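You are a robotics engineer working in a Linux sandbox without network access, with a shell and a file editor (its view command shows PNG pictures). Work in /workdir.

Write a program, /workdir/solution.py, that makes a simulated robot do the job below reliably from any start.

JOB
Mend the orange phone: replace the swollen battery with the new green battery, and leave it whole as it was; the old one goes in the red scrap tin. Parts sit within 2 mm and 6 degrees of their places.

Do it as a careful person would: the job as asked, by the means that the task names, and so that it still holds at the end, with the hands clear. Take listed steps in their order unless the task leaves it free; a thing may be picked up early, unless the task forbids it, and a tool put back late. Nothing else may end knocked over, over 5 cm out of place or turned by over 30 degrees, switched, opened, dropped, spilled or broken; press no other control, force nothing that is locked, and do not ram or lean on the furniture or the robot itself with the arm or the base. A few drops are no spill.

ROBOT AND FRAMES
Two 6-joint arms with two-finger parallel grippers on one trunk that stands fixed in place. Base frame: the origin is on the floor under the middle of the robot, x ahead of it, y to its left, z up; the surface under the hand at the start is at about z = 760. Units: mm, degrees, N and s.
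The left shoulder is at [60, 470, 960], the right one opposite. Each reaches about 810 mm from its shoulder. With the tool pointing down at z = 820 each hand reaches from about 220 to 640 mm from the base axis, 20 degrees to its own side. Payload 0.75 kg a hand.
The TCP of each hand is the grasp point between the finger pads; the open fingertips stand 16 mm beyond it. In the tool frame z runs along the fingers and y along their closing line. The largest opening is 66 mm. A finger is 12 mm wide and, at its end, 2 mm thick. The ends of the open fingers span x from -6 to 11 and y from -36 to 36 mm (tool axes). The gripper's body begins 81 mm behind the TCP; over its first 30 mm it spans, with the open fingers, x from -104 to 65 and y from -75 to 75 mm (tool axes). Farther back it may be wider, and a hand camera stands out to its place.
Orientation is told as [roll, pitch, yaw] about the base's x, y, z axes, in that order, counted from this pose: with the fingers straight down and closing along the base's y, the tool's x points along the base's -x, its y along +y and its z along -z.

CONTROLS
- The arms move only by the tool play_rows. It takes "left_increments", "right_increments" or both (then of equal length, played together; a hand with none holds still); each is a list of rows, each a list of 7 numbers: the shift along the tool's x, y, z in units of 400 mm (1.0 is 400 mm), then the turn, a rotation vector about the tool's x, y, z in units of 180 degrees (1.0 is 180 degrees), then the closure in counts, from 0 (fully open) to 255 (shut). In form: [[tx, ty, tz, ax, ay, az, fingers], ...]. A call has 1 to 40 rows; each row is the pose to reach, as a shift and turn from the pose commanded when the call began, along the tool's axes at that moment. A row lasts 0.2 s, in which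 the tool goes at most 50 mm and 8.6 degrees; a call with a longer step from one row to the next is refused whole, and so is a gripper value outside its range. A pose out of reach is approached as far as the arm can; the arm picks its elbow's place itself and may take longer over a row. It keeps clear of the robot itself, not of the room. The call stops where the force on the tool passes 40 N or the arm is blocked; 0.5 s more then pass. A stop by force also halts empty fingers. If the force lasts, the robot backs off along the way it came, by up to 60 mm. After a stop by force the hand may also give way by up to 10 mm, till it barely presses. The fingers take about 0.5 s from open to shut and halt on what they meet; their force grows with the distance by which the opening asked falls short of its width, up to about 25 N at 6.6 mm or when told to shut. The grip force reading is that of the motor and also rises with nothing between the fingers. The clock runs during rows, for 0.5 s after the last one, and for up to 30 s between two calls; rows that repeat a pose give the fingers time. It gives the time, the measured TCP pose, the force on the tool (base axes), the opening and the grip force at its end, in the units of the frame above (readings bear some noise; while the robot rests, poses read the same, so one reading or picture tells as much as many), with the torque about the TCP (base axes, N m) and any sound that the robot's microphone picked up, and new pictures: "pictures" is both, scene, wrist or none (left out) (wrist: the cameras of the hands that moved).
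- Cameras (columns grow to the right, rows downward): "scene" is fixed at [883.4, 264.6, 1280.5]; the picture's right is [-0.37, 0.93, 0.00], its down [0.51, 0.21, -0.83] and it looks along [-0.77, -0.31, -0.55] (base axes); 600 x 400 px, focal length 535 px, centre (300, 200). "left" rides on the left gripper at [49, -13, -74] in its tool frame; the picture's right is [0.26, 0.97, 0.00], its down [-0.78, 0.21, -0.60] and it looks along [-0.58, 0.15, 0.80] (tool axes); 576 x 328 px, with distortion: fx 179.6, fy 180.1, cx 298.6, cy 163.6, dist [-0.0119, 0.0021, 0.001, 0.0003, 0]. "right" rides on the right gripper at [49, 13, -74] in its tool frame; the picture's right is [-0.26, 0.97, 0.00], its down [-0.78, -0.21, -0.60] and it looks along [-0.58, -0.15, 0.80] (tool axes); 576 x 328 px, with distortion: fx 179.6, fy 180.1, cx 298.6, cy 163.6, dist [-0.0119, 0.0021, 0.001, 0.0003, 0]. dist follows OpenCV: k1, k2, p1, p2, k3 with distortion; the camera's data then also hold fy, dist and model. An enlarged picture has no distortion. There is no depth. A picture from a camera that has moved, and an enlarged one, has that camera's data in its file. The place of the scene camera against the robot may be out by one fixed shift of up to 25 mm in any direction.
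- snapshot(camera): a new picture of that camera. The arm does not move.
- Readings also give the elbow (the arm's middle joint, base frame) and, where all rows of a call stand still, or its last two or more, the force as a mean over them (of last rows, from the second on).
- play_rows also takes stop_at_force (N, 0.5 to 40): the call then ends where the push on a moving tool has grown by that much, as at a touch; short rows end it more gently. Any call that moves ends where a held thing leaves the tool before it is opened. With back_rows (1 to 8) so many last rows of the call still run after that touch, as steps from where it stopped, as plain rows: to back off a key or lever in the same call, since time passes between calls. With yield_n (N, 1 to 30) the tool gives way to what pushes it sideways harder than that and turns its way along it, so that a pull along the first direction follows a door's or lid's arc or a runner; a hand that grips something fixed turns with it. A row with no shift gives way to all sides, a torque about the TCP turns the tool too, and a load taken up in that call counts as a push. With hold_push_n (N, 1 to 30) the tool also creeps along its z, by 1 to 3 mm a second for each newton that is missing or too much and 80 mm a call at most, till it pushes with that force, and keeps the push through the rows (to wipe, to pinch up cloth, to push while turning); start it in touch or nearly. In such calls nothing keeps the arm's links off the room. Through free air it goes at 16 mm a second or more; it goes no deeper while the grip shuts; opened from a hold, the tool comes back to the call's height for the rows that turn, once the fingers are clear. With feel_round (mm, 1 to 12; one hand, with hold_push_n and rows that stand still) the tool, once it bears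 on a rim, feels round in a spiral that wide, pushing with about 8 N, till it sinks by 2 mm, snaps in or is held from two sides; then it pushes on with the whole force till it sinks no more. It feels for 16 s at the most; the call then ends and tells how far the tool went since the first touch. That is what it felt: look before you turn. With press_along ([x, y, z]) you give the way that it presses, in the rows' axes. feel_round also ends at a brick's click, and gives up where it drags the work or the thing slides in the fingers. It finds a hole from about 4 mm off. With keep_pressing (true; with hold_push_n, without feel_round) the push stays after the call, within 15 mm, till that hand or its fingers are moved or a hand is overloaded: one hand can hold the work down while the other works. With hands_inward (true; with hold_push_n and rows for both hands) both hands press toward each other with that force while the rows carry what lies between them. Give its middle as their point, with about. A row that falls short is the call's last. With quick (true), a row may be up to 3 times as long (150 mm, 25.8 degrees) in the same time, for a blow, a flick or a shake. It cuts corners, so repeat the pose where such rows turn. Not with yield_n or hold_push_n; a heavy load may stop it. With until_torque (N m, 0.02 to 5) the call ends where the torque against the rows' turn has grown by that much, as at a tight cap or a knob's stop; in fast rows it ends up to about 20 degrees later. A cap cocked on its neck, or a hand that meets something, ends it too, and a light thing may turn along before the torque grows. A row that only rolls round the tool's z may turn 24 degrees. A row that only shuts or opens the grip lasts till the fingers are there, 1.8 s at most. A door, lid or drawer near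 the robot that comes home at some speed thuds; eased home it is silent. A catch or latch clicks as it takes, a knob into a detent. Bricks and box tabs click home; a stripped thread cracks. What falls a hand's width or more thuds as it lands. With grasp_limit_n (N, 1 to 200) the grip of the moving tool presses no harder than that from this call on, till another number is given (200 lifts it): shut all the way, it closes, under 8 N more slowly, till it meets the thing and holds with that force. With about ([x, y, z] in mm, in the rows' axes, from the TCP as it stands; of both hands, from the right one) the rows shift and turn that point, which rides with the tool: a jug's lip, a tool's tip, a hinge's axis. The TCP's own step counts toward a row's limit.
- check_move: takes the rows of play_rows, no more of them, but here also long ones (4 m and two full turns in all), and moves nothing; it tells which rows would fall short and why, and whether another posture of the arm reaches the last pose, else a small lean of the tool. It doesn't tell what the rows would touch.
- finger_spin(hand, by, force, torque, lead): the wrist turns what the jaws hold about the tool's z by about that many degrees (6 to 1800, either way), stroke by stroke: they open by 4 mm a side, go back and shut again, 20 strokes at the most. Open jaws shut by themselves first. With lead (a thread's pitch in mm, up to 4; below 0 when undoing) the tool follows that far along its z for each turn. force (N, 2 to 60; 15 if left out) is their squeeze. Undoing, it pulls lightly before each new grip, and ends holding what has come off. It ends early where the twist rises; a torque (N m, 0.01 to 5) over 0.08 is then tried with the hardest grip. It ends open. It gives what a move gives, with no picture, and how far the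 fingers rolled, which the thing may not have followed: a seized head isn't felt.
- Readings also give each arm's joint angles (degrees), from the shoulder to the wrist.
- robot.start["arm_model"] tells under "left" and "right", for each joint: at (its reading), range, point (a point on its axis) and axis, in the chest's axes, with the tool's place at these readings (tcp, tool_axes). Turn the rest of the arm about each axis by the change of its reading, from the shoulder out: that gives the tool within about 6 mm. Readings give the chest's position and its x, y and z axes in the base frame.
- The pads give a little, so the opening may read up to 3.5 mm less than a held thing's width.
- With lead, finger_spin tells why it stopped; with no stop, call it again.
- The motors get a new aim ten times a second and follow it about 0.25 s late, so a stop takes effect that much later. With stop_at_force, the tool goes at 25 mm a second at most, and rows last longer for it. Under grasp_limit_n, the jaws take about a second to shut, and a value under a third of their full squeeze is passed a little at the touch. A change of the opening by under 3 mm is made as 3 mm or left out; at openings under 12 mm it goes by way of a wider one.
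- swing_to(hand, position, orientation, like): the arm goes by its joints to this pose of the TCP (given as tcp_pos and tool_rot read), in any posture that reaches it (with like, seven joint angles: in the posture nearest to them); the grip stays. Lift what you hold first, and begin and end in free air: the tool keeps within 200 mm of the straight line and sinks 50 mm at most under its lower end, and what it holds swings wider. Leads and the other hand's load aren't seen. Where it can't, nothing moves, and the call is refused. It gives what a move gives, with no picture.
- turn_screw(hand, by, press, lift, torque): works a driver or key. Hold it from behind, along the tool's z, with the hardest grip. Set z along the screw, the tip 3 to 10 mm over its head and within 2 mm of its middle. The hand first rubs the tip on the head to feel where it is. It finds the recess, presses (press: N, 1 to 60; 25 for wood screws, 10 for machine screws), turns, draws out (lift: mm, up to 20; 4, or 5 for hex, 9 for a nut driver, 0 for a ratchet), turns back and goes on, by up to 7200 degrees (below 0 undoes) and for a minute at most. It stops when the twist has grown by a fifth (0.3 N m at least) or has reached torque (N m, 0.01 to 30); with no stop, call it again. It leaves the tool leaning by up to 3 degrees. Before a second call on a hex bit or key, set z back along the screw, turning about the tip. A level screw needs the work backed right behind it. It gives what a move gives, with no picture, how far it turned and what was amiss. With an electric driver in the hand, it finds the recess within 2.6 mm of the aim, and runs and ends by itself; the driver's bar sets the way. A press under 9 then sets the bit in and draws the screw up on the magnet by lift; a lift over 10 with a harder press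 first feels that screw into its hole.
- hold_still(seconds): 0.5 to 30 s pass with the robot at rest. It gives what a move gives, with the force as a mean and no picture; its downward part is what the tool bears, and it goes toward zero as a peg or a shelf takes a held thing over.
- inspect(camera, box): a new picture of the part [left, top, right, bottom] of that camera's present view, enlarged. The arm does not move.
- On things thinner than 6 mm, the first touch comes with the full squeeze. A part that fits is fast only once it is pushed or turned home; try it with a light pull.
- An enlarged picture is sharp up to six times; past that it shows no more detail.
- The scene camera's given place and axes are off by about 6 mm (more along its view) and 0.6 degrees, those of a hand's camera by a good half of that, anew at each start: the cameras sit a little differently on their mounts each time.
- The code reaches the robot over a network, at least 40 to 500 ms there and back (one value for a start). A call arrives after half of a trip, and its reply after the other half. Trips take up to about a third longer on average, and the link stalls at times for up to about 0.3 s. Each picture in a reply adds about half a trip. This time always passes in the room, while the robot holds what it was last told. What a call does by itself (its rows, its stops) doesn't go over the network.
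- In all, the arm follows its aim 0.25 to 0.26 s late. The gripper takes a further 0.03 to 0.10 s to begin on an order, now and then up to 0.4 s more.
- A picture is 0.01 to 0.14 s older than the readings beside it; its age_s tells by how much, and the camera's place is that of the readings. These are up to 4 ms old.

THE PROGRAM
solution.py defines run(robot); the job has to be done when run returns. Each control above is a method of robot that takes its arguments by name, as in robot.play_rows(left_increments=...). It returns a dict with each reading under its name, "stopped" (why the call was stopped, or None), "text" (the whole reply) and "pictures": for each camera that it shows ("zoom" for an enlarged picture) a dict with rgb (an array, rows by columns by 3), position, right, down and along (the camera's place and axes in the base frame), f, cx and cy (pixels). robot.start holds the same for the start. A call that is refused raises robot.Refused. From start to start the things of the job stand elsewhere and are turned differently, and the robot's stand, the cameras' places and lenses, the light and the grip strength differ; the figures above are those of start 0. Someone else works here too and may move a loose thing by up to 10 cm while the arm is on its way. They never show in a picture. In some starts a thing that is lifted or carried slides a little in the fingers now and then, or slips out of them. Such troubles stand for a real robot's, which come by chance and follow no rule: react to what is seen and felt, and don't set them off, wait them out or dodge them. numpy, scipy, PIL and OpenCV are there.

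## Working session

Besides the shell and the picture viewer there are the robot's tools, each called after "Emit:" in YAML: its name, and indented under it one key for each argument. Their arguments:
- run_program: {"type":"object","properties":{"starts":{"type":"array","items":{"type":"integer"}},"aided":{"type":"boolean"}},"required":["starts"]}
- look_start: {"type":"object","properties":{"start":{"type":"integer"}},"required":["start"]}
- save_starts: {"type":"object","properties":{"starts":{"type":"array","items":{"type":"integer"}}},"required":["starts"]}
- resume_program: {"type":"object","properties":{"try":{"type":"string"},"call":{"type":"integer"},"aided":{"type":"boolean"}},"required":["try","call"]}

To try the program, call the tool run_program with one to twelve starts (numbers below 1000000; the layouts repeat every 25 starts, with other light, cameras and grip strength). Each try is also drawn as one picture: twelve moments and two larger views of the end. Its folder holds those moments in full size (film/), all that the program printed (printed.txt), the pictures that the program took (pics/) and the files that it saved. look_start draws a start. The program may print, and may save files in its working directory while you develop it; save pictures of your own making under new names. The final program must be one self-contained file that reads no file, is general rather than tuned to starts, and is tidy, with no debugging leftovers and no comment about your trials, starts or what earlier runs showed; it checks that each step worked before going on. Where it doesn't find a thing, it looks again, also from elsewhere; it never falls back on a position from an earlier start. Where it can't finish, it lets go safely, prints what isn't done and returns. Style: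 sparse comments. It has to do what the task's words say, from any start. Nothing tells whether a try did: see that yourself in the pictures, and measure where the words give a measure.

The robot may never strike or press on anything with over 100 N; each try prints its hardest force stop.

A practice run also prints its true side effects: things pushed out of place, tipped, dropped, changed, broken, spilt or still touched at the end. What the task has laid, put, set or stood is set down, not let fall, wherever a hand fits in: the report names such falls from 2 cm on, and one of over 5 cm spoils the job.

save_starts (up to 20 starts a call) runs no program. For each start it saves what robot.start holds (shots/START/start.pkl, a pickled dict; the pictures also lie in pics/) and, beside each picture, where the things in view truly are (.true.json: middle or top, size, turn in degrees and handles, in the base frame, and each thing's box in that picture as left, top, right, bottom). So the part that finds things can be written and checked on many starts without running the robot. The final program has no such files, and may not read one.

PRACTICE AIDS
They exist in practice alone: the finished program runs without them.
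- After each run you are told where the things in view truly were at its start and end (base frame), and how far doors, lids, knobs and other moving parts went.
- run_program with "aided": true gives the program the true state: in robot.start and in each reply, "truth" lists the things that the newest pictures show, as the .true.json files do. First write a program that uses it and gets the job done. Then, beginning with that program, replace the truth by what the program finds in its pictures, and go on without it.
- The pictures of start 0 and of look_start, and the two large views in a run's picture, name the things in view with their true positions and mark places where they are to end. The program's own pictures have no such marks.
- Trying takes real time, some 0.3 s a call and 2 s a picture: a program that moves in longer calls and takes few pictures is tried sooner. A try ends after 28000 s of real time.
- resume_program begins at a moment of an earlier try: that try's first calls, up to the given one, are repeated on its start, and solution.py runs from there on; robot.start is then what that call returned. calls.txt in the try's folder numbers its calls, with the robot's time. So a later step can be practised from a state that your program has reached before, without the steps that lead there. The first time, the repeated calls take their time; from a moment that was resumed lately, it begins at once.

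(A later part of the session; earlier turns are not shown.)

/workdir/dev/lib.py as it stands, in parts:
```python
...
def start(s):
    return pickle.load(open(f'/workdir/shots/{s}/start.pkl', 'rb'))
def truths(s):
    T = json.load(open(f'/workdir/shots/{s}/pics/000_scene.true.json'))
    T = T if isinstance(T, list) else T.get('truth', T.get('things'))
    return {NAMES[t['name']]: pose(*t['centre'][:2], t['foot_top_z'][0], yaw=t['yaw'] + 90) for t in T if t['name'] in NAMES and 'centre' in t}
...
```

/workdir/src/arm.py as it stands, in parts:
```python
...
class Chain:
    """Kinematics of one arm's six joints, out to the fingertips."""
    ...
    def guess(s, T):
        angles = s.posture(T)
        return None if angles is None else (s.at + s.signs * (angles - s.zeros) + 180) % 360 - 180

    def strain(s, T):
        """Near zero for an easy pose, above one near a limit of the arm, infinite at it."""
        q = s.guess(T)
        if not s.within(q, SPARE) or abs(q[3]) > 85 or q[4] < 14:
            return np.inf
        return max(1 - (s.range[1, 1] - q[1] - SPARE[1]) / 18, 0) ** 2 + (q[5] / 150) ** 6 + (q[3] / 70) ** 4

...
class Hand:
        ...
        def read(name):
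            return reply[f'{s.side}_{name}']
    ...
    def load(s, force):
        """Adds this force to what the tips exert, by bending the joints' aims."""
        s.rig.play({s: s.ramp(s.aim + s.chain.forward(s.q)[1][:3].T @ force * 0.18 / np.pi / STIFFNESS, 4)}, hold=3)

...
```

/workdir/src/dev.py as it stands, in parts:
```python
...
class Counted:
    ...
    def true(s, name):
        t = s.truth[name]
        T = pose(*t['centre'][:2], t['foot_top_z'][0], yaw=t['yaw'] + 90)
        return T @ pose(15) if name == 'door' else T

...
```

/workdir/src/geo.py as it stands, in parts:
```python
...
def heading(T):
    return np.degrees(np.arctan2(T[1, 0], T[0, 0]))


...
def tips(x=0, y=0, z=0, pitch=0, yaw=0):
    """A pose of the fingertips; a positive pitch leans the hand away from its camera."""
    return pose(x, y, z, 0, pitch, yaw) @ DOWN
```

```bash
cd /workdir && cat src/xh.py src/x1.py src/x2.py src/x3.py src/x4.py src/x5.py; cat dev/lib.py; cat /tmp/r.py; cat dev/mj.py
```

```text
def track(hand, shape, W, wide=False, tilt=20, pic=None):
    pic = pic or hand.picture(apply(W, SHAPES[shape](np.zeros(3))[0]), 22 if wide else 10)
    if wide:
        span = np.arange(-20, 20.1, 2)
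        W = best_shift(pic, W, SHAPES[shape], lattice(span, span, (-8, 0, 8)), 5)
    W, share = fit(pic, W, SHAPES[shape], (12, 6, 3, 2), (50, 50, 50, tilt, tilt, 20))
    note(f'#{hand.rig.robot.n}', hand.side, shape, 'tip in thing', reltip(inv(W) @ hand.T), 'share', share)
    draw(pic, f'fit{hand.rig.robot.n:03d}_{shape}')
    hand.pic = pic
    return W

def reach_in(hand, shape, W, grip, top, opening=WIDE, look=50):
    hand.asked = opening
    hand.travel(raised(W @ grip, look))
    W = track(hand, shape, W, True)
    hand.travel(raised(W @ grip, top + 10 - grip[2, 3]))
    hand.settle(raised(W @ grip, top + 6 - grip[2, 3]), (2, 2, 3))
    W = track(hand, shape, W, tilt=1)
    hand.settle(W @ grip, (1, 1, 0.7))
    return track(hand, shape, W, tilt=0.5)


def pull(L, R):
    L.rig.heard = ''
    z0 = L.T[2, 3]
    L.relax()
    for k in range(14):
        L.load(np.array([0, 0, 1.5]) if k else np.array([0, 0, 5.0]))
        if 'pop' in L.rig.heard or L.T[2, 3] > z0 + 12: break
    print('pulled', k, L.rig.heard)

def box(u0, u1, half, top, m=0.7):
    return lattice((u0 - m, u1 + m), (-half - m, half + m), (-m, top + m))

def both(hand, shape, G, body, W, wide=False, tilt=20):
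    """G: the held thing in the hand."""
    P = np.vstack([apply(W, SHAPES['open'](np.zeros(3))[0]), apply(hand.T @ G, body)])
    pic = hand.picture(P, 16)
    H, share = fit(pic, hand.T @ G, SHAPES[shape], (8, 4, 3, 2), (20, 20, 20, 10, 10, 10))
    draw(pic, f'fit{hand.rig.robot.n:03d}_{shape}')
    pic.hide(apply(H, body))
    W = track(hand, 'open', W, wide, tilt, pic)
    note('held', shape, 'tip in it', reltip(inv(H) @ hand.T), share, 'in phone', rel(inv(W) @ H))
    return inv(hand.T) @ H, W

def track(hand, shape, W, wide=False, tilt=20, pic=None):
    pic = pic or hand.picture(apply(W, SHAPES[shape](np.zeros(3))[0]), 22 if wide else 10)
    if wide:
        span = np.arange(-20, 20.1, 2)
        W = best_shift(pic, W, SHAPES[shape], lattice(span, span, (-8, 0, 8)), 5)
    W, share = fit(pic, W, SHAPES[shape], (12, 6, 3, 2), (50, 50, 50, tilt, tilt, 20))
    note(f'#{hand.rig.robot.n}', hand.side, shape, 'tip in thing', reltip(inv(W) @ hand.T), 'share', share)
    draw(pic, f'fit{hand.rig.robot.n:03d}_{shape}')
    hand.pic = pic
    return W

def reach_in(hand, shape, W, grip, top, opening=WIDE, look=50):
    hand.asked = opening
    hand.travel(raised(W @ grip, look))
    W = track(hand, shape, W, True)
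    hand.travel(raised(W @ grip, top + 10 - grip[2, 3]))
    hand.settle(raised(W @ grip, top + 6 - grip[2, 3]), (2, 2, 3))
    W = track(hand, shape, W, tilt=1)
    hand.settle(W @ grip, (1, 1, 0.7))
    return track(hand, shape, W, tilt=0.5)

def run(robot):
    robot = Counted(robot)
    rig = Rig(robot); L, R = rig.hands
    W = robot.true('phone')
    R.travel(tips(380, -330, 900)); R.calibrate()
    L.travel(W @ tips(-30, 0, 90)); L.calibrate()
    W = reach_in(L, 'shut', W, tips(0, 0, 5), 14)
    L.jaws(0, 15)
    W = track(L, 'shut', W, tilt=0.5)
    grip = inv(W) @ L.T
    W2 = W @ inv(robot.true('phone')) @ pose(335, 10, 760, yaw=-90)
    L.travel(raised(L.T, 20), raised(W2 @ grip, 20), raised(W2 @ grip, 8), speed=15)
    L.lower(raised(W2 @ grip, -8))
    L.jaws(WIDE)
    L.travel(raised(L.T, 60))
    W = track(L, 'shut', W2, True)
    Wt = robot.true('phone')
    L.travel(W @ tips(-120, 0, 90, 10, 180))
    save('placed', robot, (rig, W, Wt))
    WR = reach_in(R, 'shut', Wt, tips(30, 0, 3.5, 32), 14)
    VERBOSE[0] = True
    R.push(6, 3)
    R.jaws(0)
    WR = track(R, 'shut', WR, tilt=0.5)
    VERBOSE[0] = False
    W = reach_in(L, 'shut', W, tips(-26, 0, 11, 10, 180), 14, 60, 40)
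    L.jaws(0)
    W = track(L, 'shut', W, tilt=0.5); robot.show()
    save('gripped', robot, (rig, W, WR))
    VERBOSE[0] = True
    R.push(25)
    T0 = L.T
    for k in range(10):
        rig.play({L: L.leaning(np.array([0, 0, 3 + 1.5 * k]) - 2 * W[:3, 0]), R: R.leaning(np.array([0, 0, -min(33, 25 + k)]))}, hold=2)
        if 'pop' in rig.heard: break
    robot.snapshot(camera='right'); robot.show()
    L.travel(raised(L.T, 6), raised(L.T @ pose(-4), 14), speed=4)
    robot.snapshot(camera='right'); robot.show()
    L.travel(raised(W @ pose(-100) @ inv(W) @ L.T, 10), speed=15)
    D = track(L, 'door', L.T @ inv(T0) @ W @ pose(z=9), True); robot.show()
    save('dooroff', robot, (rig, W, WR, D))
    robot.hold_still(seconds=20)
    track(L, 'door', D); robot.show()
    pickle.dump(MOVES, open('moves.pkl', 'wb'))

def run(robot):
    robot, (rig, W, WR) = load(robot, '023', 'gripped'); L, R = rig.hands
    VERBOSE[0] = True
    R.load(np.array([0, 0, -15.0]))
    T0 = L.T
    G = inv(W @ pose(z=9)) @ L.T
    pull(L, R)
    robot.snapshot(camera='right'); robot.show()
    L.travel(raised(T0, 22), speed=5)
    robot.snapshot(camera='right'); robot.show()
    VERBOSE[0] = False
    D = W @ pose(-105)
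    L.travel(raised(D @ G, 30), speed=15)
    Dn = track(L, 'door', L.T @ inv(G), True); robot.show()
    L.travel(raised(D @ G, 8), speed=10)
    L.lower(raised(D @ G, -8))
    L.jaws(WIDE)
    L.travel(raised(L.T, 40))
    D = track(L, 'door', D, True); robot.show()
    save('dooroff', robot, (rig, W, WR, D))
    W = reach_in(L, 'open', W, tips(-12, 0, 8.3, 18, 180), 14, 44, 35)
    L.jaws(0)
    W = track(L, 'open', W, tilt=0.5); robot.show()
    save('oldgrip', robot, (rig, W, WR, D))
    VERBOSE[0] = True
    T0 = L.T
    pull(L, R)
    robot.snapshot(camera='right'); robot.show()
    L.travel(raised(T0, 22), speed=5)
    robot.snapshot(camera='both') if 0 else robot.snapshot(camera='left'); robot.show()
    save('oldout', robot, (rig, W, WR, D))

def run(robot):
    robot, (rig, W, WR, D) = load(robot, '024', 'oldout'); L, R = rig.hands
    G = pose(-10, 0, 6.5); G = inv(G) @ tips(-12, 0, 7.8, 18, 180)
    tin = robot.true('tin'); print(rel(tin))
    L.travel(raised(L.T, 20))
    R.relax(); R.jaws(WIDE); R.travel(raised(R.T, 50))
    P = pose(*tin[:2, 3], 764, yaw=-97)
    L.travel(raised(P @ G, 45))
    robot.snapshot(camera='left')
    L.travel(raised(P @ G, 10), speed=10)
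    L.lower(raised(P @ G, -8))
    L.jaws(44)
    L.travel(raised(L.T, 60)); robot.snapshot(camera='left'); robot.show()
    L.travel(tips(380, 260, 900))
    B = robot.true('new')
    R.travel(raised(B @ tips(0, 0, 1.8, 10), 70))
    B = reach_in(R, 'new', B, tips(0, 0, 1.8, 10), 5, 50, 45)
    R.jaws(0)
    B = track(R, 'new', B, tilt=0.5)
    G = inv(R.T) @ B
    body = box(-26.5, 26.5, 17, 5.2)
    R.travel(raised(R.T, 25), speed=10)
    seat = pose(-10, 0, 6.5)
    R.travel(raised(WR @ seat @ inv(G), 38), speed=15)
    G, WR = both(R, 'new', G, body, WR, True)
    R.travel(raised(WR @ seat @ inv(G), 12), speed=10)
    R.settle(raised(WR @ seat @ inv(G), 8), (1.5, 1.5, 2))
    G, WR = both(R, 'new', G, body, WR, tilt=1)
    R.settle(raised(WR @ seat @ inv(G), 4.5), (0.5, 0.5, 1))
    G, WR = both(R, 'new', G, body, WR, tilt=1); robot.show()
    save('newover', robot, (rig, W, WR, D, G))
    VERBOSE[0] = True
    rig.heard = ''
    R.lower(raised(WR @ seat @ inv(G), -3), 1.2)
    G, WR = both(R, 'new', G, body, WR, tilt=1); robot.show()
    for k in range(6):
        if 'snap' in rig.heard: break
        R.load(np.array([0, 0, -3.0]))
    G, WR = both(R, 'new', G, body, WR, tilt=1); robot.show()
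    VERBOSE[0] = False
    R.relax(); R.jaws(44); R.travel(raised(R.T, 40))
    G2, WR = both(R, 'new', inv(R.T) @ WR @ seat, body, WR, tilt=1); robot.show()
    save('newin', robot, (rig, W, WR, D))

def run(robot):
    robot, (rig, W, WR, D) = load(robot, '025', 'newin'); L, R = rig.hands
    R.travel(tips(380, -260, 900))
    grip = tips(2, 0, 2.2, 12, 180)
    L.travel(raised(D @ grip, 70))
    D = reach_in(L, 'door', D, grip, 5, 62, 45)
    L.jaws(0)
    D = track(L, 'door', D, tilt=0.5)
    G = inv(L.T) @ D
    body = box(-56, 25.8, 24, 5)
    L.travel(raised(L.T, 25), speed=10)
    seat = pose(0, 0, 9)
    L.travel(raised(W @ pose(-12) @ seat @ inv(G), 25), speed=15)
    G, W = both(L, 'door', G, body, W, True)
    L.travel(raised(W @ pose(-3) @ seat @ inv(G), 14), speed=10)
    L.settle(raised(W @ pose(-2) @ seat @ inv(G), 9), (1.5, 1.5, 2))
    G, W = both(L, 'door', G, body, W, tilt=1)
    L.settle(raised(W @ pose(-0.8) @ seat @ inv(G), 6.5), (0.5, 0.5, 1))
    G, W = both(L, 'door', G, body, W, tilt=1); robot.show()
    save('doorover', robot, (rig, W, WR, D, G))
    VERBOSE[0] = True
    rig.heard = ''
    L.lower(raised(W @ pose(-0.5) @ seat @ inv(G), -3), 1.2)
    G, W = both(L, 'door', G, body, W, tilt=1); robot.show()
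    for k in range(7):
        if 'snap' in rig.heard: break
        L.load(np.array([0, 0, -3.0]))
    G, W = both(L, 'door', G, body, W, tilt=1); robot.show()
    VERBOSE[0] = False
    L.relax(); L.jaws(62); L.travel(raised(L.T, 40))
    track(L, 'shut', W); robot.show()
    save('doorin', robot, (rig, W, WR, D))

def run(robot):
    robot, (rig, W, WR, D, G) = load(robot, '027', 'doorover'); L, R = rig.hands
    def z():
        r = robot.snapshot(camera='left'); print('     ', robot.truth['door']['foot_top_z'], robot.truth['door']['centre'], robot.truth['door']['tilt'], robot.truth['phone']['centre'])
    body = box(-56, 25.8, 24, 5)
    L.update(robot.start, L.command)
    G, W = both(L, 'door', G, body, W, tilt=1)
    seat = pose(-2.5, 1.5, 9, yaw=0)
    L.settle(raised(W @ seat @ inv(G), 5), (0.4, 0.4, 1))
    G, W = both(L, 'door', G, body, W, tilt=1)
    VERBOSE[0] = True
    L.lower(raised(W @ seat @ inv(G), -3), 1.2)
    G, W = both(L, 'door', G, body, W, tilt=1); z()
    VERBOSE[0] = False
    L.relax(); L.jaws(62); L.travel(raised(L.T, 12))
    G, W = both(L, 'door', inv(L.T) @ W @ seat, body, W, tilt=1); z()
    L.travel(raised(L.T, 12)); L.jaws(0, 5)
    P = W @ tips(-20, 0, 15, 12, 180)
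    L.travel(raised(P, 10)); L.settle(raised(P, 5), (2, 2, 2))
    VERBOSE[0] = True
    rig.heard = ''
    L.lower(raised(P, -5))
    for k in range(7):
        if 'snap' in rig.heard: break
        L.load(np.array([0, 0, -2.5]))
    VERBOSE[0] = False
    L.relax(); L.travel(raised(L.T, 10)); L.jaws(WIDE); L.travel(W @ tips(2, 0, 25, 12, 180))
    G, W = both(L, 'door', inv(L.T) @ W @ seat, body, W, tilt=1); z()
import pickle, json, glob, sys, os
G = {'__name__': 'lib'}
for f in os.environ.get('SRC', 'geo see').split():
    exec(compile(open(f'/workdir/src/{f}.py').read(), f'/workdir/src/{f}.py', 'exec'), globals())
np.set_printoptions(suppress=True, precision=1, linewidth=200)
NAMES = {'orange phone': 'phone', 'orange battery door': 'door', 'swollen battery': 'old', 'new green battery': 'new', 'red scrap tin': 'tin', 'battery rest': 'rest'}
def start(s):
    return pickle.load(open(f'/workdir/shots/{s}/start.pkl', 'rb'))
def truths(s):
    T = json.load(open(f'/workdir/shots/{s}/pics/000_scene.true.json'))
    T = T if isinstance(T, list) else T.get('truth', T.get('things'))
    return {NAMES[t['name']]: pose(*t['centre'][:2], t['foot_top_z'][0], yaw=t['yaw'] + 90) for t in T if t['name'] in NAMES and 'centre' in t}
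def sheet(ims, cols, name='m'):
    H = max(i.shape[0] for i in ims); W = max(i.shape[1] for i in ims)
    m = np.zeros((-(-len(ims) // cols) * H, cols * W, 3), np.uint8)
    for k, i in enumerate(ims):
        m[k // cols * H:, k % cols * W:][:i.shape[0], :i.shape[1]] = i if i.ndim == 3 else i[..., None]
    cv2.imwrite(f'/workdir/pics/{name}.png', m[..., ::-1])
def loadpic(path):
    p = json.load(open(path + '.json')); p['rgb'] = cv2.imread(path + '.png')[..., ::-1].copy()
    return p
import os; os.environ['SRC']='geo see bench'
exec(open('/workdir/dev/lib.py').read())
import time
from multiprocessing import Pool
def one(s):
    pic=Picture(start(s)['pictures']['scene']); tr=truths(s); out=f'{s:2d}'
    t=time.time(); things=[]
    for n,k,z in (('phone',SHUT,760),('new',NEW,776),('tin',TIN,760)):
        T=find(pic,k,np.array([420,60,z]),330)
        if T is None: out+=f' | {n} LOST {pic.found}'; continue
        e=error(T,tr[n]); y=(heading(T)-heading(tr[n])+180)%360-180
        out+=f' | {n} sc {pic.found[0]:.2f} sh {pic.found[1]:.2f} e {e[0]:4.0f} {e[1]:4.0f} {e[2]:4.0f} y {y:4.0f}'
        things.append(Thing(n,k,T))
        if n=='new': things.append(Thing('rest',REST,raised(T,-16)))
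    b=Bench(pic,things)
    P=lattice(b.XS,b.YS,(760,)).reshape(len(b.XS),-1,3)
    im=sample(pic.rgb,pic.pixels(P),outside=0).astype(np.uint8)
    cv2.drawContours(im,cv2.findContours((b.room>0).astype(np.uint8),cv2.RETR_LIST,cv2.CHAIN_APPROX_NONE)[0],-1,(0,0,255),2)
    im=cv2.resize(im,None,fx=.62,fy=.62,interpolation=cv2.INTER_AREA)
    cv2.putText(im,str(s),(4,14),0,0.5,(0,255,255),1)
    return out+f' {time.time()-t:.1f}s',im
cv2.setNumThreads(1)
with Pool(2) as p: r=p.map(one,range(45))
import re
print('\n'.join(x[0] for x in r if 'LOST' in x[0] or any(abs(int(y))>4 for y in re.findall(r'y +(-?\d+)',x[0])[:2]) or abs(abs(int(re.findall(r'y +(-?\d+)',x[0])[2]))-90)>6 or min(map(float,re.findall(r's[ch] (\S+)',x[0])))<0.65)); sheet([x[1] for x in r],6)
import sys,cv2,numpy as np,glob,os
# usage: mj.py run cols globs...  (files in the run folder or its pics/)
run=sorted(glob.glob('/workdir/runs/'+sys.argv[1]+'*'))[-1]; cols=int(sys.argv[2])
fs=[]
for g in sys.argv[3:]:
    fs+=sorted(f for f in glob.glob(f'{run}/{g}*')+glob.glob(f'{run}/pics/{g}*')+glob.glob(f'{run}/film/{g}*') if f.endswith(('.png','.jpg')))
W=1500//cols; H=int(W*328/576)
rows=(len(fs)+cols-1)//cols
m=np.zeros((rows*H,cols*W,3),np.uint8)
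for k,f in enumerate(fs):
    i=cv2.imread(f); z=min(W/i.shape[1],H/i.shape[0]); i=cv2.resize(i,(int(i.shape[1]*z),int(i.shape[0]*z)),interpolation=cv2.INTER_AREA)
    y,x=k//cols*H,k%cols*W
    m[y:y+i.shape[0],x:x+i.shape[1]]=i
    cv2.putText(m,os.path.basename(f)[:-4],(x+4,y+14),0,0.5,(0,255,255),1)
cv2.imwrite('/workdir/pics/m.png',m); print(m.shape)
```

View /workdir/start0/pics/000_scene.png

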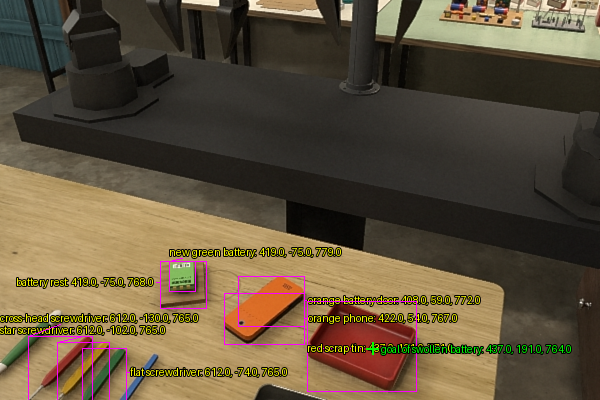

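```bash
cd /workdir && cat > /tmp/l.py <<'E'
import os; os.environ['SRC']='geo see bench arm'
exec(open('/workdir/dev/lib.py').read())
for s in range(25):
    tr=truths(s)
    print(s, ' | '.join(f"{n} {tr[n][0,3]:.0f} {tr[n][1,3]:.0f} h{heading(tr[n]):.0f}" for n in ('phone','new','rest','tin') if n in tr))
st=start(0)
print(st.keys())
print(json.load(open('/workdir/shots/0/pics/000_scene.true.json')))
E
python3 /tmp/l.py; python3 /tmp/r.py
```

```text
0 phone 422 54 h-19 | new 419 -75 h31 | rest 419 -75 h31 | tin 437 191 h-7
1 phone 401 51 h-3 | new 378 -91 h-17 | rest 378 -91 h-17 | tin 416 177 h132
2 phone 379 154 h33 | new 327 46 h-19 | rest 327 46 h-19 | tin 391 320 h-26
3 phone 378 -152 h7 | new 411 -50 h15 | rest 411 -50 h15 | tin 451 126 h46
4 phone 425 42 h18 | new 408 -69 h15 | rest 408 -69 h15 | tin 464 205 h-10
5 phone 435 28 h12 | new 402 -73 h-20 | rest 402 -73 h-20 | tin 409 131 h97
6 phone 345 34 h-9 | new 451 -84 h10 | rest 451 -84 h10 | tin 417 211 h-119
7 phone 330 47 h15 | new 466 -98 h-24 | rest 466 -98 h-24 | tin 469 219 h6
8 phone 361 53 h9 | new 440 -50 h25 | rest 440 -50 h25 | tin 385 192 h-4
9 phone 381 163 h24 | new 343 48 h28 | rest 343 48 h28 | tin 400 299 h15
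10 phone 422 70 h-46 | new 393 -68 h20 | rest 393 -68 h20 | tin 433 219 h9
11 phone 343 28 h9 | new 438 -91 h-12 | rest 438 -91 h-12 | tin 387 179 h-86
12 phone 419 60 h22 | new 393 -43 h23 | rest 393 -43 h23 | tin 410 190 h-106
13 phone 416 51 h15 | new 458 -59 h22 | rest 458 -59 h22 | tin 452 196 h111
14 phone 395 55 h10 | new 382 -97 h-11 | rest 382 -97 h-11 | tin 461 210 h-11
15 phone 348 165 h15 | new 305 15 h-22 | rest 305 15 h-22 | tin 388 311 h1
16 phone 467 67 h-4 | new 444 -80 h10 | rest 444 -80 h10 | tin 519 204 h-154
17 phone 372 79 h-10 | new 433 -54 h28 | rest 433 -54 h28 | tin 379 195 h12
18 phone 418 41 h-5 | new 375 -51 h-22 | rest 375 -51 h-22 | tin 432 188 h-132
19 phone 437 65 h-19 | new 431 -64 h-7 | rest 431 -64 h-7 | tin 424 198 h9
20 phone 355 20 h5 | new 418 -71 h-29 | rest 418 -71 h-29 | tin 395 124 h-79
21 phone 339 82 h13 | new 319 -72 h-4 | rest 319 -72 h-4 | tin 461 185 h1
22 phone 314 23 h1 | new 426 -74 h-1 | rest 426 -74 h-1 | tin 324 136 h121
23 phone 454 95 h11 | new 479 -75 h15 | rest 479 -75 h15 | tin 456 226 h-6
24 phone 350 -36 h0 | new 488 155 h4 | rest 488 155 h4 | tin 361 151 h-80
dict_keys(['stopped', 'text', 'time_s', 'left_tcp_pos', 'left_tool_rot', 'left_ft_force', 'left_torque', 'left_opening', 'left_finger_force', 'left_joint angles', 'left_elbow', 'right_tcp_pos', 'right_tool_rot', 'right_ft_force', 'right_torque', 'right_opening', 'right_finger_force', 'right_joint angles', 'right_elbow', 'chest position', 'chest axes', 'pictures', 'arm_model'])
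{'time_s': 0.0, 'things': [{'name': 'orange phone', 'centre': [422.0, 54.0, 767.0], 'size': [48.0, 112.0, 14.0], 'yaw': -109.0, 'tilt': 0, 'foot_top_z': [760.0, 774.0], 'box': [224, 293, 304, 344]}, {'name': 'new green battery', 'centre': [419.0, -75.0, 779.0], 'size': [34.0, 53.0, 5.0], 'yaw': -59.0, 'tilt': 0, 'foot_top_z': [776.0, 781.0], 'box': [169, 261, 195, 291]}, {'name': 'orange battery door', 'centre': [408.0, 59.0, 772.0], 'size': [50.0, 82.0, 5.0], 'yaw': -109.0, 'tilt': 0, 'foot_top_z': [769.0, 774.0], 'box': [238, 276, 304, 326]}, {'name': 'red scrap tin', 'top': [437.0, 191.0, 764.0], 'size': [100.0, 80.0], 'yaw': -97.0}, {'name': 'battery rest', 'centre': [419.0, -75.0, 768.0], 'size': [60.0, 80.0, 16.0], 'yaw': -59.0, 'tilt': 0, 'foot_top_z': [760.0, 776.0], 'box': [160, 261, 206, 308]}, {'name': 'red scrap tin', 'centre': [437.0, 191.0, 771.0], 'size': [110.0, 90.0, 22.0], 'yaw': -97.0, 'tilt': 0, 'foot_top_z': [760.0, 782.0], 'box': [307, 301, 416, 391]}, {'name': 'star screwdriver', 'centre': [612.0, -102.0, 765.0], 'size': [124.0, 12.0, 11.0], 'yaw': 1.0, 'tilt': 0, 'foot_top_z': [760.0, 771.0], 'box': [57, 342, 109, 400]}, {'name': 'flat screwdriver', 'centre': [612.0, -74.0, 765.0], 'size': [124.0, 12.0, 11.0], 'yaw': 4.0, 'tilt': 0, 'foot_top_z': [760.0, 771.0], 'box': [82, 348, 126, 400]}, {'name': 'cross-head screwdriver', 'centre': [612.0, -130.0, 765.0], 'size': [124.0, 12.0, 11.0], 'yaw': -2.0, 'tilt': 0, 'foot_top_z': [760.0, 771.0], 'box': [28, 336, 92, 400]}]}
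 0 | phone sc 0.89 sh 0.89 e   -3  -28   -4 y    1 | new sc 1.03 sh 0.98 e    3  -25    0 y    2 | tin sc 0.89 sh 0.00 e   -3  -25    0 y   92 1.4s
 1 | phone sc 0.94 sh 0.71 e   11   -4   -4 y    2 | new sc 1.05 sh 0.72 e   16   -0   -0 y    0 | tin sc 0.83 sh 0.00 e   10   -7    0 y  -87 1.4s
 2 | phone sc 0.89 sh 0.96 e    5    8    3 y    0 | new sc 1.10 sh 0.63 e    4    7    1 y   -0 | tin sc 0.88 sh 0.00 e   -3    4    0 y   91 1.5s
 3 | phone sc 0.86 sh 0.97 e  -15  -18   -6 y   -0 | new sc 1.05 sh 0.82 e  -11  -15   -4 y    1 | tin sc 0.94 sh 0.00 e  -11  -12    0 y   89 1.4s
 4 | phone sc 0.91 sh 0.92 e    1   -8    5 y   -0 | new sc 1.08 sh 0.98 e    2   -8    4 y    0 | tin sc 0.91 sh 0.00 e   -2   -3    0 y   90 1.4s
 5 | phone sc 0.95 sh 0.95 e    6   -7   -8 y    0 | new sc 1.15 sh 0.89 e   10   -7   -4 y   -1 | tin sc 0.93 sh 0.00 e    9   -5    0 y  -92 1.5s
 6 | phone sc 0.90 sh 0.89 e   -2  -22   -4 y   -0 | new sc 1.06 sh 0.73 e    2  -19   -2 y   -0 | tin sc 0.90 sh 0.00 e   -5  -21    0 y  -91 1.5s
 7 | phone sc 0.87 sh 0.86 e    5  -20   -1 y    1 | new sc 1.08 sh 0.93 e   11  -25   -1 y    1 | tin sc 0.90 sh 0.00 e   15  -17    0 y   89 1.4s
 8 | phone sc 0.92 sh 0.96 e    2   -5   -1 y   -1 | new sc 1.03 sh 0.91 e    3   -5   -1 y   -0 | tin sc 0.92 sh 0.00 e    1   -2    0 y   89 1.4s
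 9 | phone sc 0.91 sh 0.88 e   -7  -14    2 y    1 | new sc 1.10 sh 0.88 e   -5  -18   -2 y    2 | tin sc 0.91 sh 0.00 e    0  -11    0 y   90 1.4s
10 | phone sc 0.93 sh 1.00 e   -5   -0    8 y   -0 | new sc 1.10 sh 0.96 e   -7   -4   -1 y    1 | tin sc 0.93 sh 0.00 e  -11    3    0 y   91 1.4s
11 | phone sc 0.87 sh 1.00 e    2   11   -1 y   -0 | new sc 1.10 sh 0.93 e    7   11   -4 y   -0 | tin sc 0.93 sh 0.00 e    3   15    0 y   91 1.5s
12 | phone sc 0.93 sh 0.97 e   -8    9   -4 y   -1 | new sc 1.09 sh 0.80 e   -5    8   -3 y    3 | tin sc 0.90 sh 0.00 e  -10    8    0 y  -89 1.5s
13 | phone sc 0.95 sh 0.96 e   -9   -4   -6 y   -0 | new sc 1.08 sh 0.98 e   -5   -4    0 y   -0 | tin sc 0.87 sh 0.00 e   -8   -2    0 y  -91 1.4s
14 | phone sc 0.83 sh 0.91 e    4    4    6 y    0 | new sc 1.07 sh 0.97 e    4    0    6 y   -0 | tin sc 0.88 sh 0.00 e    1   14    0 y   91 1.4s
15 | phone sc 0.91 sh 0.75 e   -5   -6   -2 y   -1 | new sc 1.10 sh 0.64 e   -8   -5   -1 y    0 | tin sc 0.80 sh 0.00 e   -2  -11    0 y   89 1.4s
16 | phone sc 0.88 sh 0.84 e  -14    8   -3 y   -0 | new sc 1.09 sh 0.87 e  -13    6   -2 y   -2 | tin sc 0.91 sh 0.00 e  -17   10    0 y  -91 1.4s
17 | phone sc 0.93 sh 0.88 e  -25    2    0 y   -1 | new sc 1.07 sh 0.79 e  -21   -1   -3 y    3 | tin sc 0.91 sh 0.00 e  -25    3    0 y   88 1.4s
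18 | phone sc 0.79 sh 0.97 e  -14   20    3 y    0 | new sc 1.05 sh 0.98 e  -16   21   -2 y   -1 | tin sc 0.74 sh 0.00 e  -18   36    0 y  -93 1.4s
19 | phone sc 0.96 sh 0.94 e   -5  -17   -1 y   -0 | new sc 1.14 sh 0.96 e   -6  -20   -6 y    1 | tin sc 0.94 sh 0.00 e   -8  -14    0 y   91 1.4s
20 | phone sc 0.94 sh 0.96 e  -14    5    1 y   -0 | new sc 1.12 sh 0.84 e  -15    4   -4 y   -1 | tin sc 0.94 sh 0.00 e  -15    6    0 y   89 1.4s
21 | phone sc 0.93 sh 0.91 e   18   -9   -6 y    0 | new sc 1.13 sh 0.81 e   17   -8   -2 y   -3 | tin sc 0.90 sh 0.00 e   21   -7    0 y   89 1.3s
22 | phone sc 0.87 sh 0.97 e    6  -14    3 y    0 | new sc 1.09 sh 0.93 e    5  -15   -3 y   -0 | tin sc 0.92 sh 0.00 e    2  -12    0 y  -91 1.7s
23 | phone sc 0.87 sh 0.94 e   -2    5    1 y    0 | new sc 1.01 sh 0.77 e    0   -0   -1 y   -4 | tin sc 0.82 sh 0.00 e   -6    4    0 y   91 1.4s
24 | phone sc 0.82 sh 0.88 e   21  -23   -2 y    2 | new sc 1.04 sh 0.91 e   27  -17   -1 y    2 | tin sc 0.84 sh 0.00 e   23  -21    0 y   90 1.4s
25 | phone sc 0.89 sh 0.92 e  -31   -6   -3 y   -0 | new sc 1.06 sh 0.95 e  -28   -6   -2 y    0 | tin sc 0.84 sh 0.00 e  -29   -3    0 y   92 1.4s
26 | phone sc 0.96 sh 0.96 e   -3   15    0 y   -1 | new sc 1.10 sh 0.93 e   -5   14   -5 y   -0 | tin sc 0.91 sh 0.00 e   -6   17    0 y  -92 1.4s
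27 | phone sc 0.89 sh 0.97 e   -9    8    6 y    0 | new sc 1.11 sh 0.94 e  -12    5   -3 y    1 | tin sc 0.89 sh 0.00 e  -13   12    0 y   91 1.4s
28 | phone sc 0.89 sh 0.96 e    9   -8   -3 y    1 | new sc 1.12 sh 0.88 e   11   -7   -3 y    0 | tin sc 0.93 sh 0.00 e   11   -6    0 y   89 1.4s
29 | phone sc 0.95 sh 0.96 e   -2    9  -12 y    0 | new sc 1.11 sh 0.79 e    5   14   -2 y   -0 | tin sc 0.80 sh 0.00 e    2   11    0 y   90 1.4s
30 | phone sc 0.93 sh 0.84 e  -26  -11   -8 y    0 | new sc 1.07 sh 0.70 e  -22   -4   -1 y    0 | tin sc 0.95 sh 0.00 e  -23   -5    0 y  -92 1.3s
31 | phone sc 0.91 sh 0.67 e   13  -12   -2 y   -1 | new sc 1.14 sh 0.67 e   12  -10   -1 y    1 | tin sc 0.89 sh 0.00 e   13  -17    0 y  -91 1.6s
32 | phone sc 0.77 sh 0.95 e   -7   26    0 y   -0 | new sc 1.09 sh 0.95 e   -5   26   -5 y   -0 | tin sc 0.72 sh 0.00 e   -7   39    0 y   89 1.4s
33 | phone sc 0.86 sh 0.97 e    2   -8   -1 y   -0 | new sc 1.07 sh 0.98 e    4   -9   -1 y   -0 | tin sc 0.93 sh 0.00 e    1   -5    0 y   89 1.3s
34 | phone sc 0.93 sh 0.96 e   -9    1   -2 y    0 | new sc 1.09 sh 0.90 e   -7    2   -2 y    1 | tin sc 0.89 sh 0.00 e  -10    3    0 y   90 1.3s
35 | phone sc 0.95 sh 0.94 e   14  -39   -4 y    0 | new sc 0.94 sh 0.66 e   15  -38    2 y    1 | tin sc 0.91 sh 0.00 e   15  -35    0 y   91 1.4s
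36 | phone sc 0.88 sh 0.94 e   13  -12   -3 y    0 | new sc 1.07 sh 0.86 e   17  -14   -1 y    4 | tin sc 0.93 sh 0.00 e   13  -11    0 y   91 1.4s
37 | phone sc 0.86 sh 0.95 e  -14  -12    2 y    1 | new sc 1.07 sh 0.93 e  -15  -13   -3 y    0 | tin sc 0.77 sh 0.00 e  -26   -6    0 y  -89 1.4s
38 | phone sc 0.92 sh 0.94 e   -8   20    5 y    0 | new sc 1.05 sh 0.96 e  -13   14   -4 y    0 | tin sc 0.90 sh 0.00 e  -16   22    0 y  -91 1.7s
39 | phone sc 0.94 sh 0.87 e   18   -5    8 y   -0 | new sc 0.91 sh 0.83 e   20  -21    1 y   -1 | tin sc 0.92 sh 0.00 e   23  -12    0 y   91 1.4s
40 | phone sc 0.90 sh 0.93 e   33  -17   -2 y    1 | new sc 1.09 sh 0.84 e   31  -19   -0 y    0 | tin sc 0.89 sh 0.00 e   38  -13    0 y   89 1.4s
41 | phone sc 0.93 sh 0.97 e   24  -13    6 y    1 | new sc 1.07 sh 0.96 e   19  -15    0 y    1 | tin sc 0.92 sh 0.00 e   15  -12    0 y  -91 1.3s
42 | phone sc 0.94 sh 0.96 e  -27    5   -8 y   -0 | new sc 1.10 sh 0.94 e  -20    7   -4 y    1 | tin sc 0.91 sh 0.00 e  -25    9    0 y   93 1.4s
43 | phone sc 0.93 sh 0.91 e   -8  -19   -4 y   -0 | new sc 1.06 sh 0.72 e   -7  -19   -2 y   -1 | tin sc 0.90 sh 0.00 e  -10  -18    0 y  -88 1.6s
44 | phone sc 0.93 sh 0.92 e   -4   10    4 y    0 | new sc 1.09 sh 1.00 e   -2   10    4 y    0 | tin sc 0.93 sh 0.00 e   -8   14    0 y   91 1.4s
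```

View /workdir/pics/m.png

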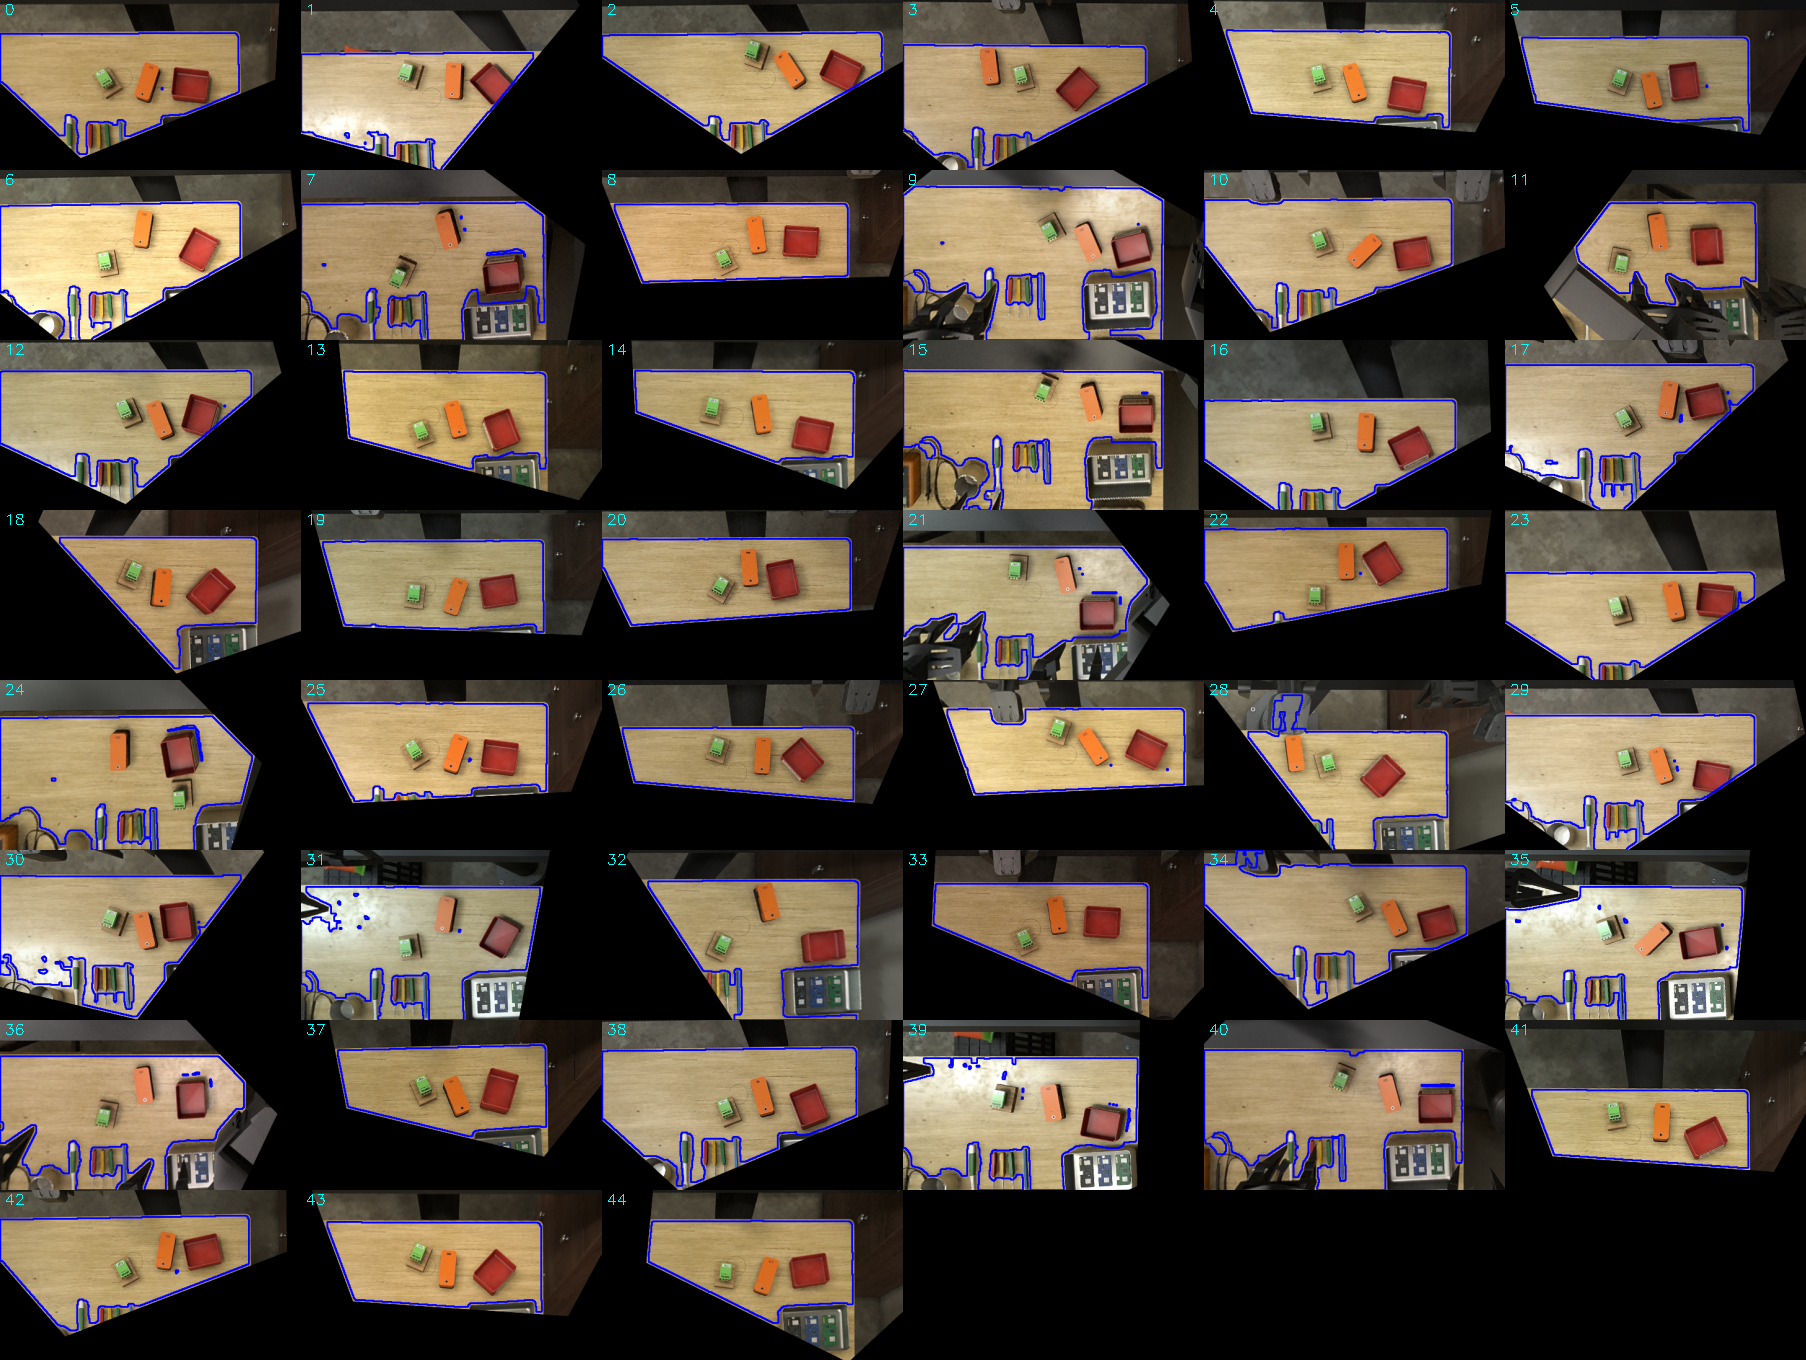

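```bash
cd /workdir && cat > /tmp/l.py <<'E'
import os; os.environ['SRC']='geo see bench arm'
exec(open('/workdir/dev/lib.py').read())
for s in range(45):
    st=start(s); d=st['pictures']['scene']
    print(s, np.round(d['position']), np.round(d['f']), 'hands', np.round(st['left_tcp_pos']), np.round(st['right_tcp_pos']), st['chest position'])
st=start(0)
c=Chain(st,'left')
import time
t=time.time()
for i in range(1000): c.strain(tips(330,270,960))
print(time.time()-t)
T=tips(330,270,960)
t=time.time()
for i in range(1000): c.strain(T)
print(time.time()-t)
for p in [(330,270,960),(300,330,960),(280,400,1000),(270,120,1070)]:
    print(p,c.guess(tips(*p)),c.strain(tips(*p)))
print(c.range)
E
python3 /tmp/l.py
```

```text
0 [ 883.  265. 1280.] 535.0 hands [ 262.  123. 1089.] [ 273.  -92. 1057.] [-0.2, 0.0, 959.9]
1 [ 666.  502. 1309.] 529.0 hands [ 307.  175. 1079.] [ 270. -101. 1066.] [-0.1, 0.0, 960.3]
2 [ 806.  484. 1278.] 527.0 hands [ 278.  349. 1078.] [352.   1. 966.] [-0.0, -0.1, 960.3]
3 [ 755.  225. 1433.] 474.0 hands [347.  55. 968.] [ 342. -240. 1065.] [0.0, 0.1, 960.0]
4 [ 870.   36. 1363.] 530.0 hands [ 315.  161. 1082.] [ 343.  -81. 1040.] [-0.1, 0.0, 960.1]
5 [ 800.  -28. 1394.] 525.0 hands [ 320.  150. 1036.] [ 278.  -77. 1055.] [0.2, 0.2, 959.9]
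6 [ 777.  276. 1442.] 496.0 hands [ 321.  148. 1031.] [ 334. -108.  999.] [-0.1, 0.1, 960.1]
7 [-218.  438. 1339.] 550.0 hands [ 341.  242. 1048.] [ 344.  -75. 1027.] [-0.2, -0.1, 960.1]
8 [ 741.   82. 1476.] 530.0 hands [ 341.  241. 1022.] [ 334. -112. 1040.] [-0.1, 0.0, 959.9]
9 [-136.  398. 1465.] 550.0 hands [ 328.  395. 1097.] [352. -13. 967.] [0.1, 0.1, 960.0]
10 [ 722.  210. 1498.] 531.0 hands [ 396.  316. 1031.] [348. -55. 967.] [0.1, -0.0, 960.0]
11 [  15. -316. 1502.] 550.0 hands [380. 170. 969.] [ 336. -108. 1025.] [0.0, 0.0, 960.0]
12 [ 767.  458. 1266.] 550.0 hands [ 368.  271. 1077.] [341. -86. 968.] [-0.1, -0.1, 960.1]
13 [ 820.    6. 1446.] 535.0 hands [ 437.  296. 1031.] [ 346.  -64. 1025.] [-0.1, -0.1, 959.8]
14 [ 839. -123. 1371.] 550.0 hands [ 361.  211. 1050.] [ 275.  -85. 1082.] [-0.0, -0.0, 960.0]
15 [-313.  358. 1325.] 550.0 hands [338. 339. 998.] [287.  25. 998.] [0.1, 0.0, 960.0]
16 [ 930.  347. 1272.] 513.0 hands [ 375.  183. 1002.] [ 393. -137.  968.] [0.0, -0.1, 960.0]
17 [ 718.  413. 1415.] 550.0 hands [ 420.  294. 1049.] [345. -68. 968.] [-0.1, -0.1, 959.9]
18 [ 668. -364. 1302.] 550.0 hands [ 357.  216. 1055.] [ 281.  -63. 1052.] [-0.0, -0.0, 960.1]
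19 [ 738.   63. 1483.] 550.0 hands [ 345.  235. 1016.] [ 345.  -73. 1004.] [-0.1, -0.2, 960.0]
20 [ 749.   49. 1428.] 507.0 hands [ 378.  175. 1003.] [ 323. -142. 1017.] [0.1, -0.1, 959.9]
21 [ -25.  370. 1490.] 550.0 hands [ 358.  215. 1033.] [344. -72. 967.] [0.2, 0.2, 959.8]
22 [ 677.   83. 1494.] 524.0 hands [ 317.  155. 1068.] [ 322. -144. 1042.] [-0.1, 0.1, 960.1]
23 [ 890.  383. 1276.] 550.0 hands [ 354.  221. 1038.] [ 285.  -42. 1056.] [-0.1, -0.1, 960.0]
24 [-149.  468. 1274.] 550.0 hands [ 311.  168. 1092.] [ 337. -102. 1028.] [-0.2, -0.1, 960.1]
25 [ 876.   86. 1343.] 542.0 hands [ 315.  161. 1033.] [ 282.  -58. 1058.] [0.2, -0.1, 960.1]
26 [ 732.   17. 1467.] 537.0 hands [373. 186. 996.] [ 276.  -86. 1060.] [-0.1, 0.1, 959.9]
27 [ 682.  183. 1517.] 550.0 hands [ 310.  330. 1047.] [352.  12. 971.] [0.0, 0.0, 959.9]
28 [ 609. -393. 1516.] 528.0 hands [ 342.   81. 1001.] [ 368. -301. 1097.] [0.1, -0.0, 960.2]
29 [ 734.  308. 1453.] 508.0 hands [ 362.  208. 1053.] [ 329. -124. 1016.] [-0.1, 0.0, 959.9]
30 [ 650.  490. 1307.] 550.0 hands [374. 184. 990.] [339. -93. 968.] [0.1, -0.0, 960.0]
31 [ 384.  580. 1464.] 547.0 hands [ 260.  128. 1088.] [ 342.  -84. 1008.] [-0.1, -0.2, 960.1]
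32 [ 656. -460. 1313.] 501.0 hands [ 373.  187. 1016.] [ 337. -100. 1001.] [0.1, 0.1, 959.9]
33 [ 735.  -54. 1475.] 500.0 hands [ 383.  255. 1033.] [341. -84. 967.] [0.1, 0.0, 960.0]
34 [ 738.  352. 1452.] 528.0 hands [ 361.  394. 1042.] [352.   8. 967.] [0.1, -0.0, 959.9]
35 [ 361.  615. 1374.] 511.0 hands [ 308.  174. 1068.] [ 338.  -98. 1018.] [-0.0, 0.1, 959.9]
36 [ -58.  386. 1487.] 550.0 hands [ 366.  200. 1034.] [ 276.  -82. 1056.] [0.0, -0.0, 959.9]
37 [ 878.  -75. 1268.] 542.0 hands [ 374.  184. 1008.] [ 337. -102. 1003.] [0.1, 0.0, 959.9]
38 [ 871.  265. 1331.] 507.0 hands [ 261.  123. 1079.] [ 271. -100. 1056.] [0.1, -0.1, 960.0]
39 [ 332.  655. 1323.] 514.0 hands [ 312.  166. 1077.] [ 345.  -67. 1036.] [0.0, -0.0, 960.0]
40 [-158.  297. 1522.] 550.0 hands [ 364.  393. 1001.] [352.  -7. 967.] [0.0, 0.1, 960.0]
41 [ 964.   35. 1328.] 523.0 hands [ 311.  167. 1047.] [339. -91. 968.] [-0.2, 0.0, 960.1]
42 [ 748.  218. 1451.] 550.0 hands [ 334.  252. 1060.] [347. -61. 967.] [0.2, 0.0, 960.0]
43 [ 875.   40. 1313.] 525.0 hands [ 343.  238. 1088.] [ 272.  -94. 1077.] [0.2, 0.3, 960.1]
44 [ 800. -109. 1402.] 545.0 hands [ 420.  276. 1033.] [ 345.  -71. 1013.] [0.0, 0.1, 960.0]
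0.03573298454284668
0.01970076560974121
(330, 270, 960) [ 36.1  -1.4 107.9   0.   73.5  36. ] 0.00019138131316960002
(300, 330, 960) [ 29.8 -12.  119.5   0.   72.6  29.7] 6.056779724256119e-05
(280, 400, 1000) [ 17.3 -22.8 121.2   0.   81.6  17.3] 2.3162546761468692e-06
(270, 120, 1070) [58.5 10.6 71.4  0.  98.  58.4] 0.0034920863875715414
[[-175.  175.]
 [-104.   70.]
 [   2.  178.]
 [-175.  175.]
 [-105.  126.]
 [-175.  175.]]
```

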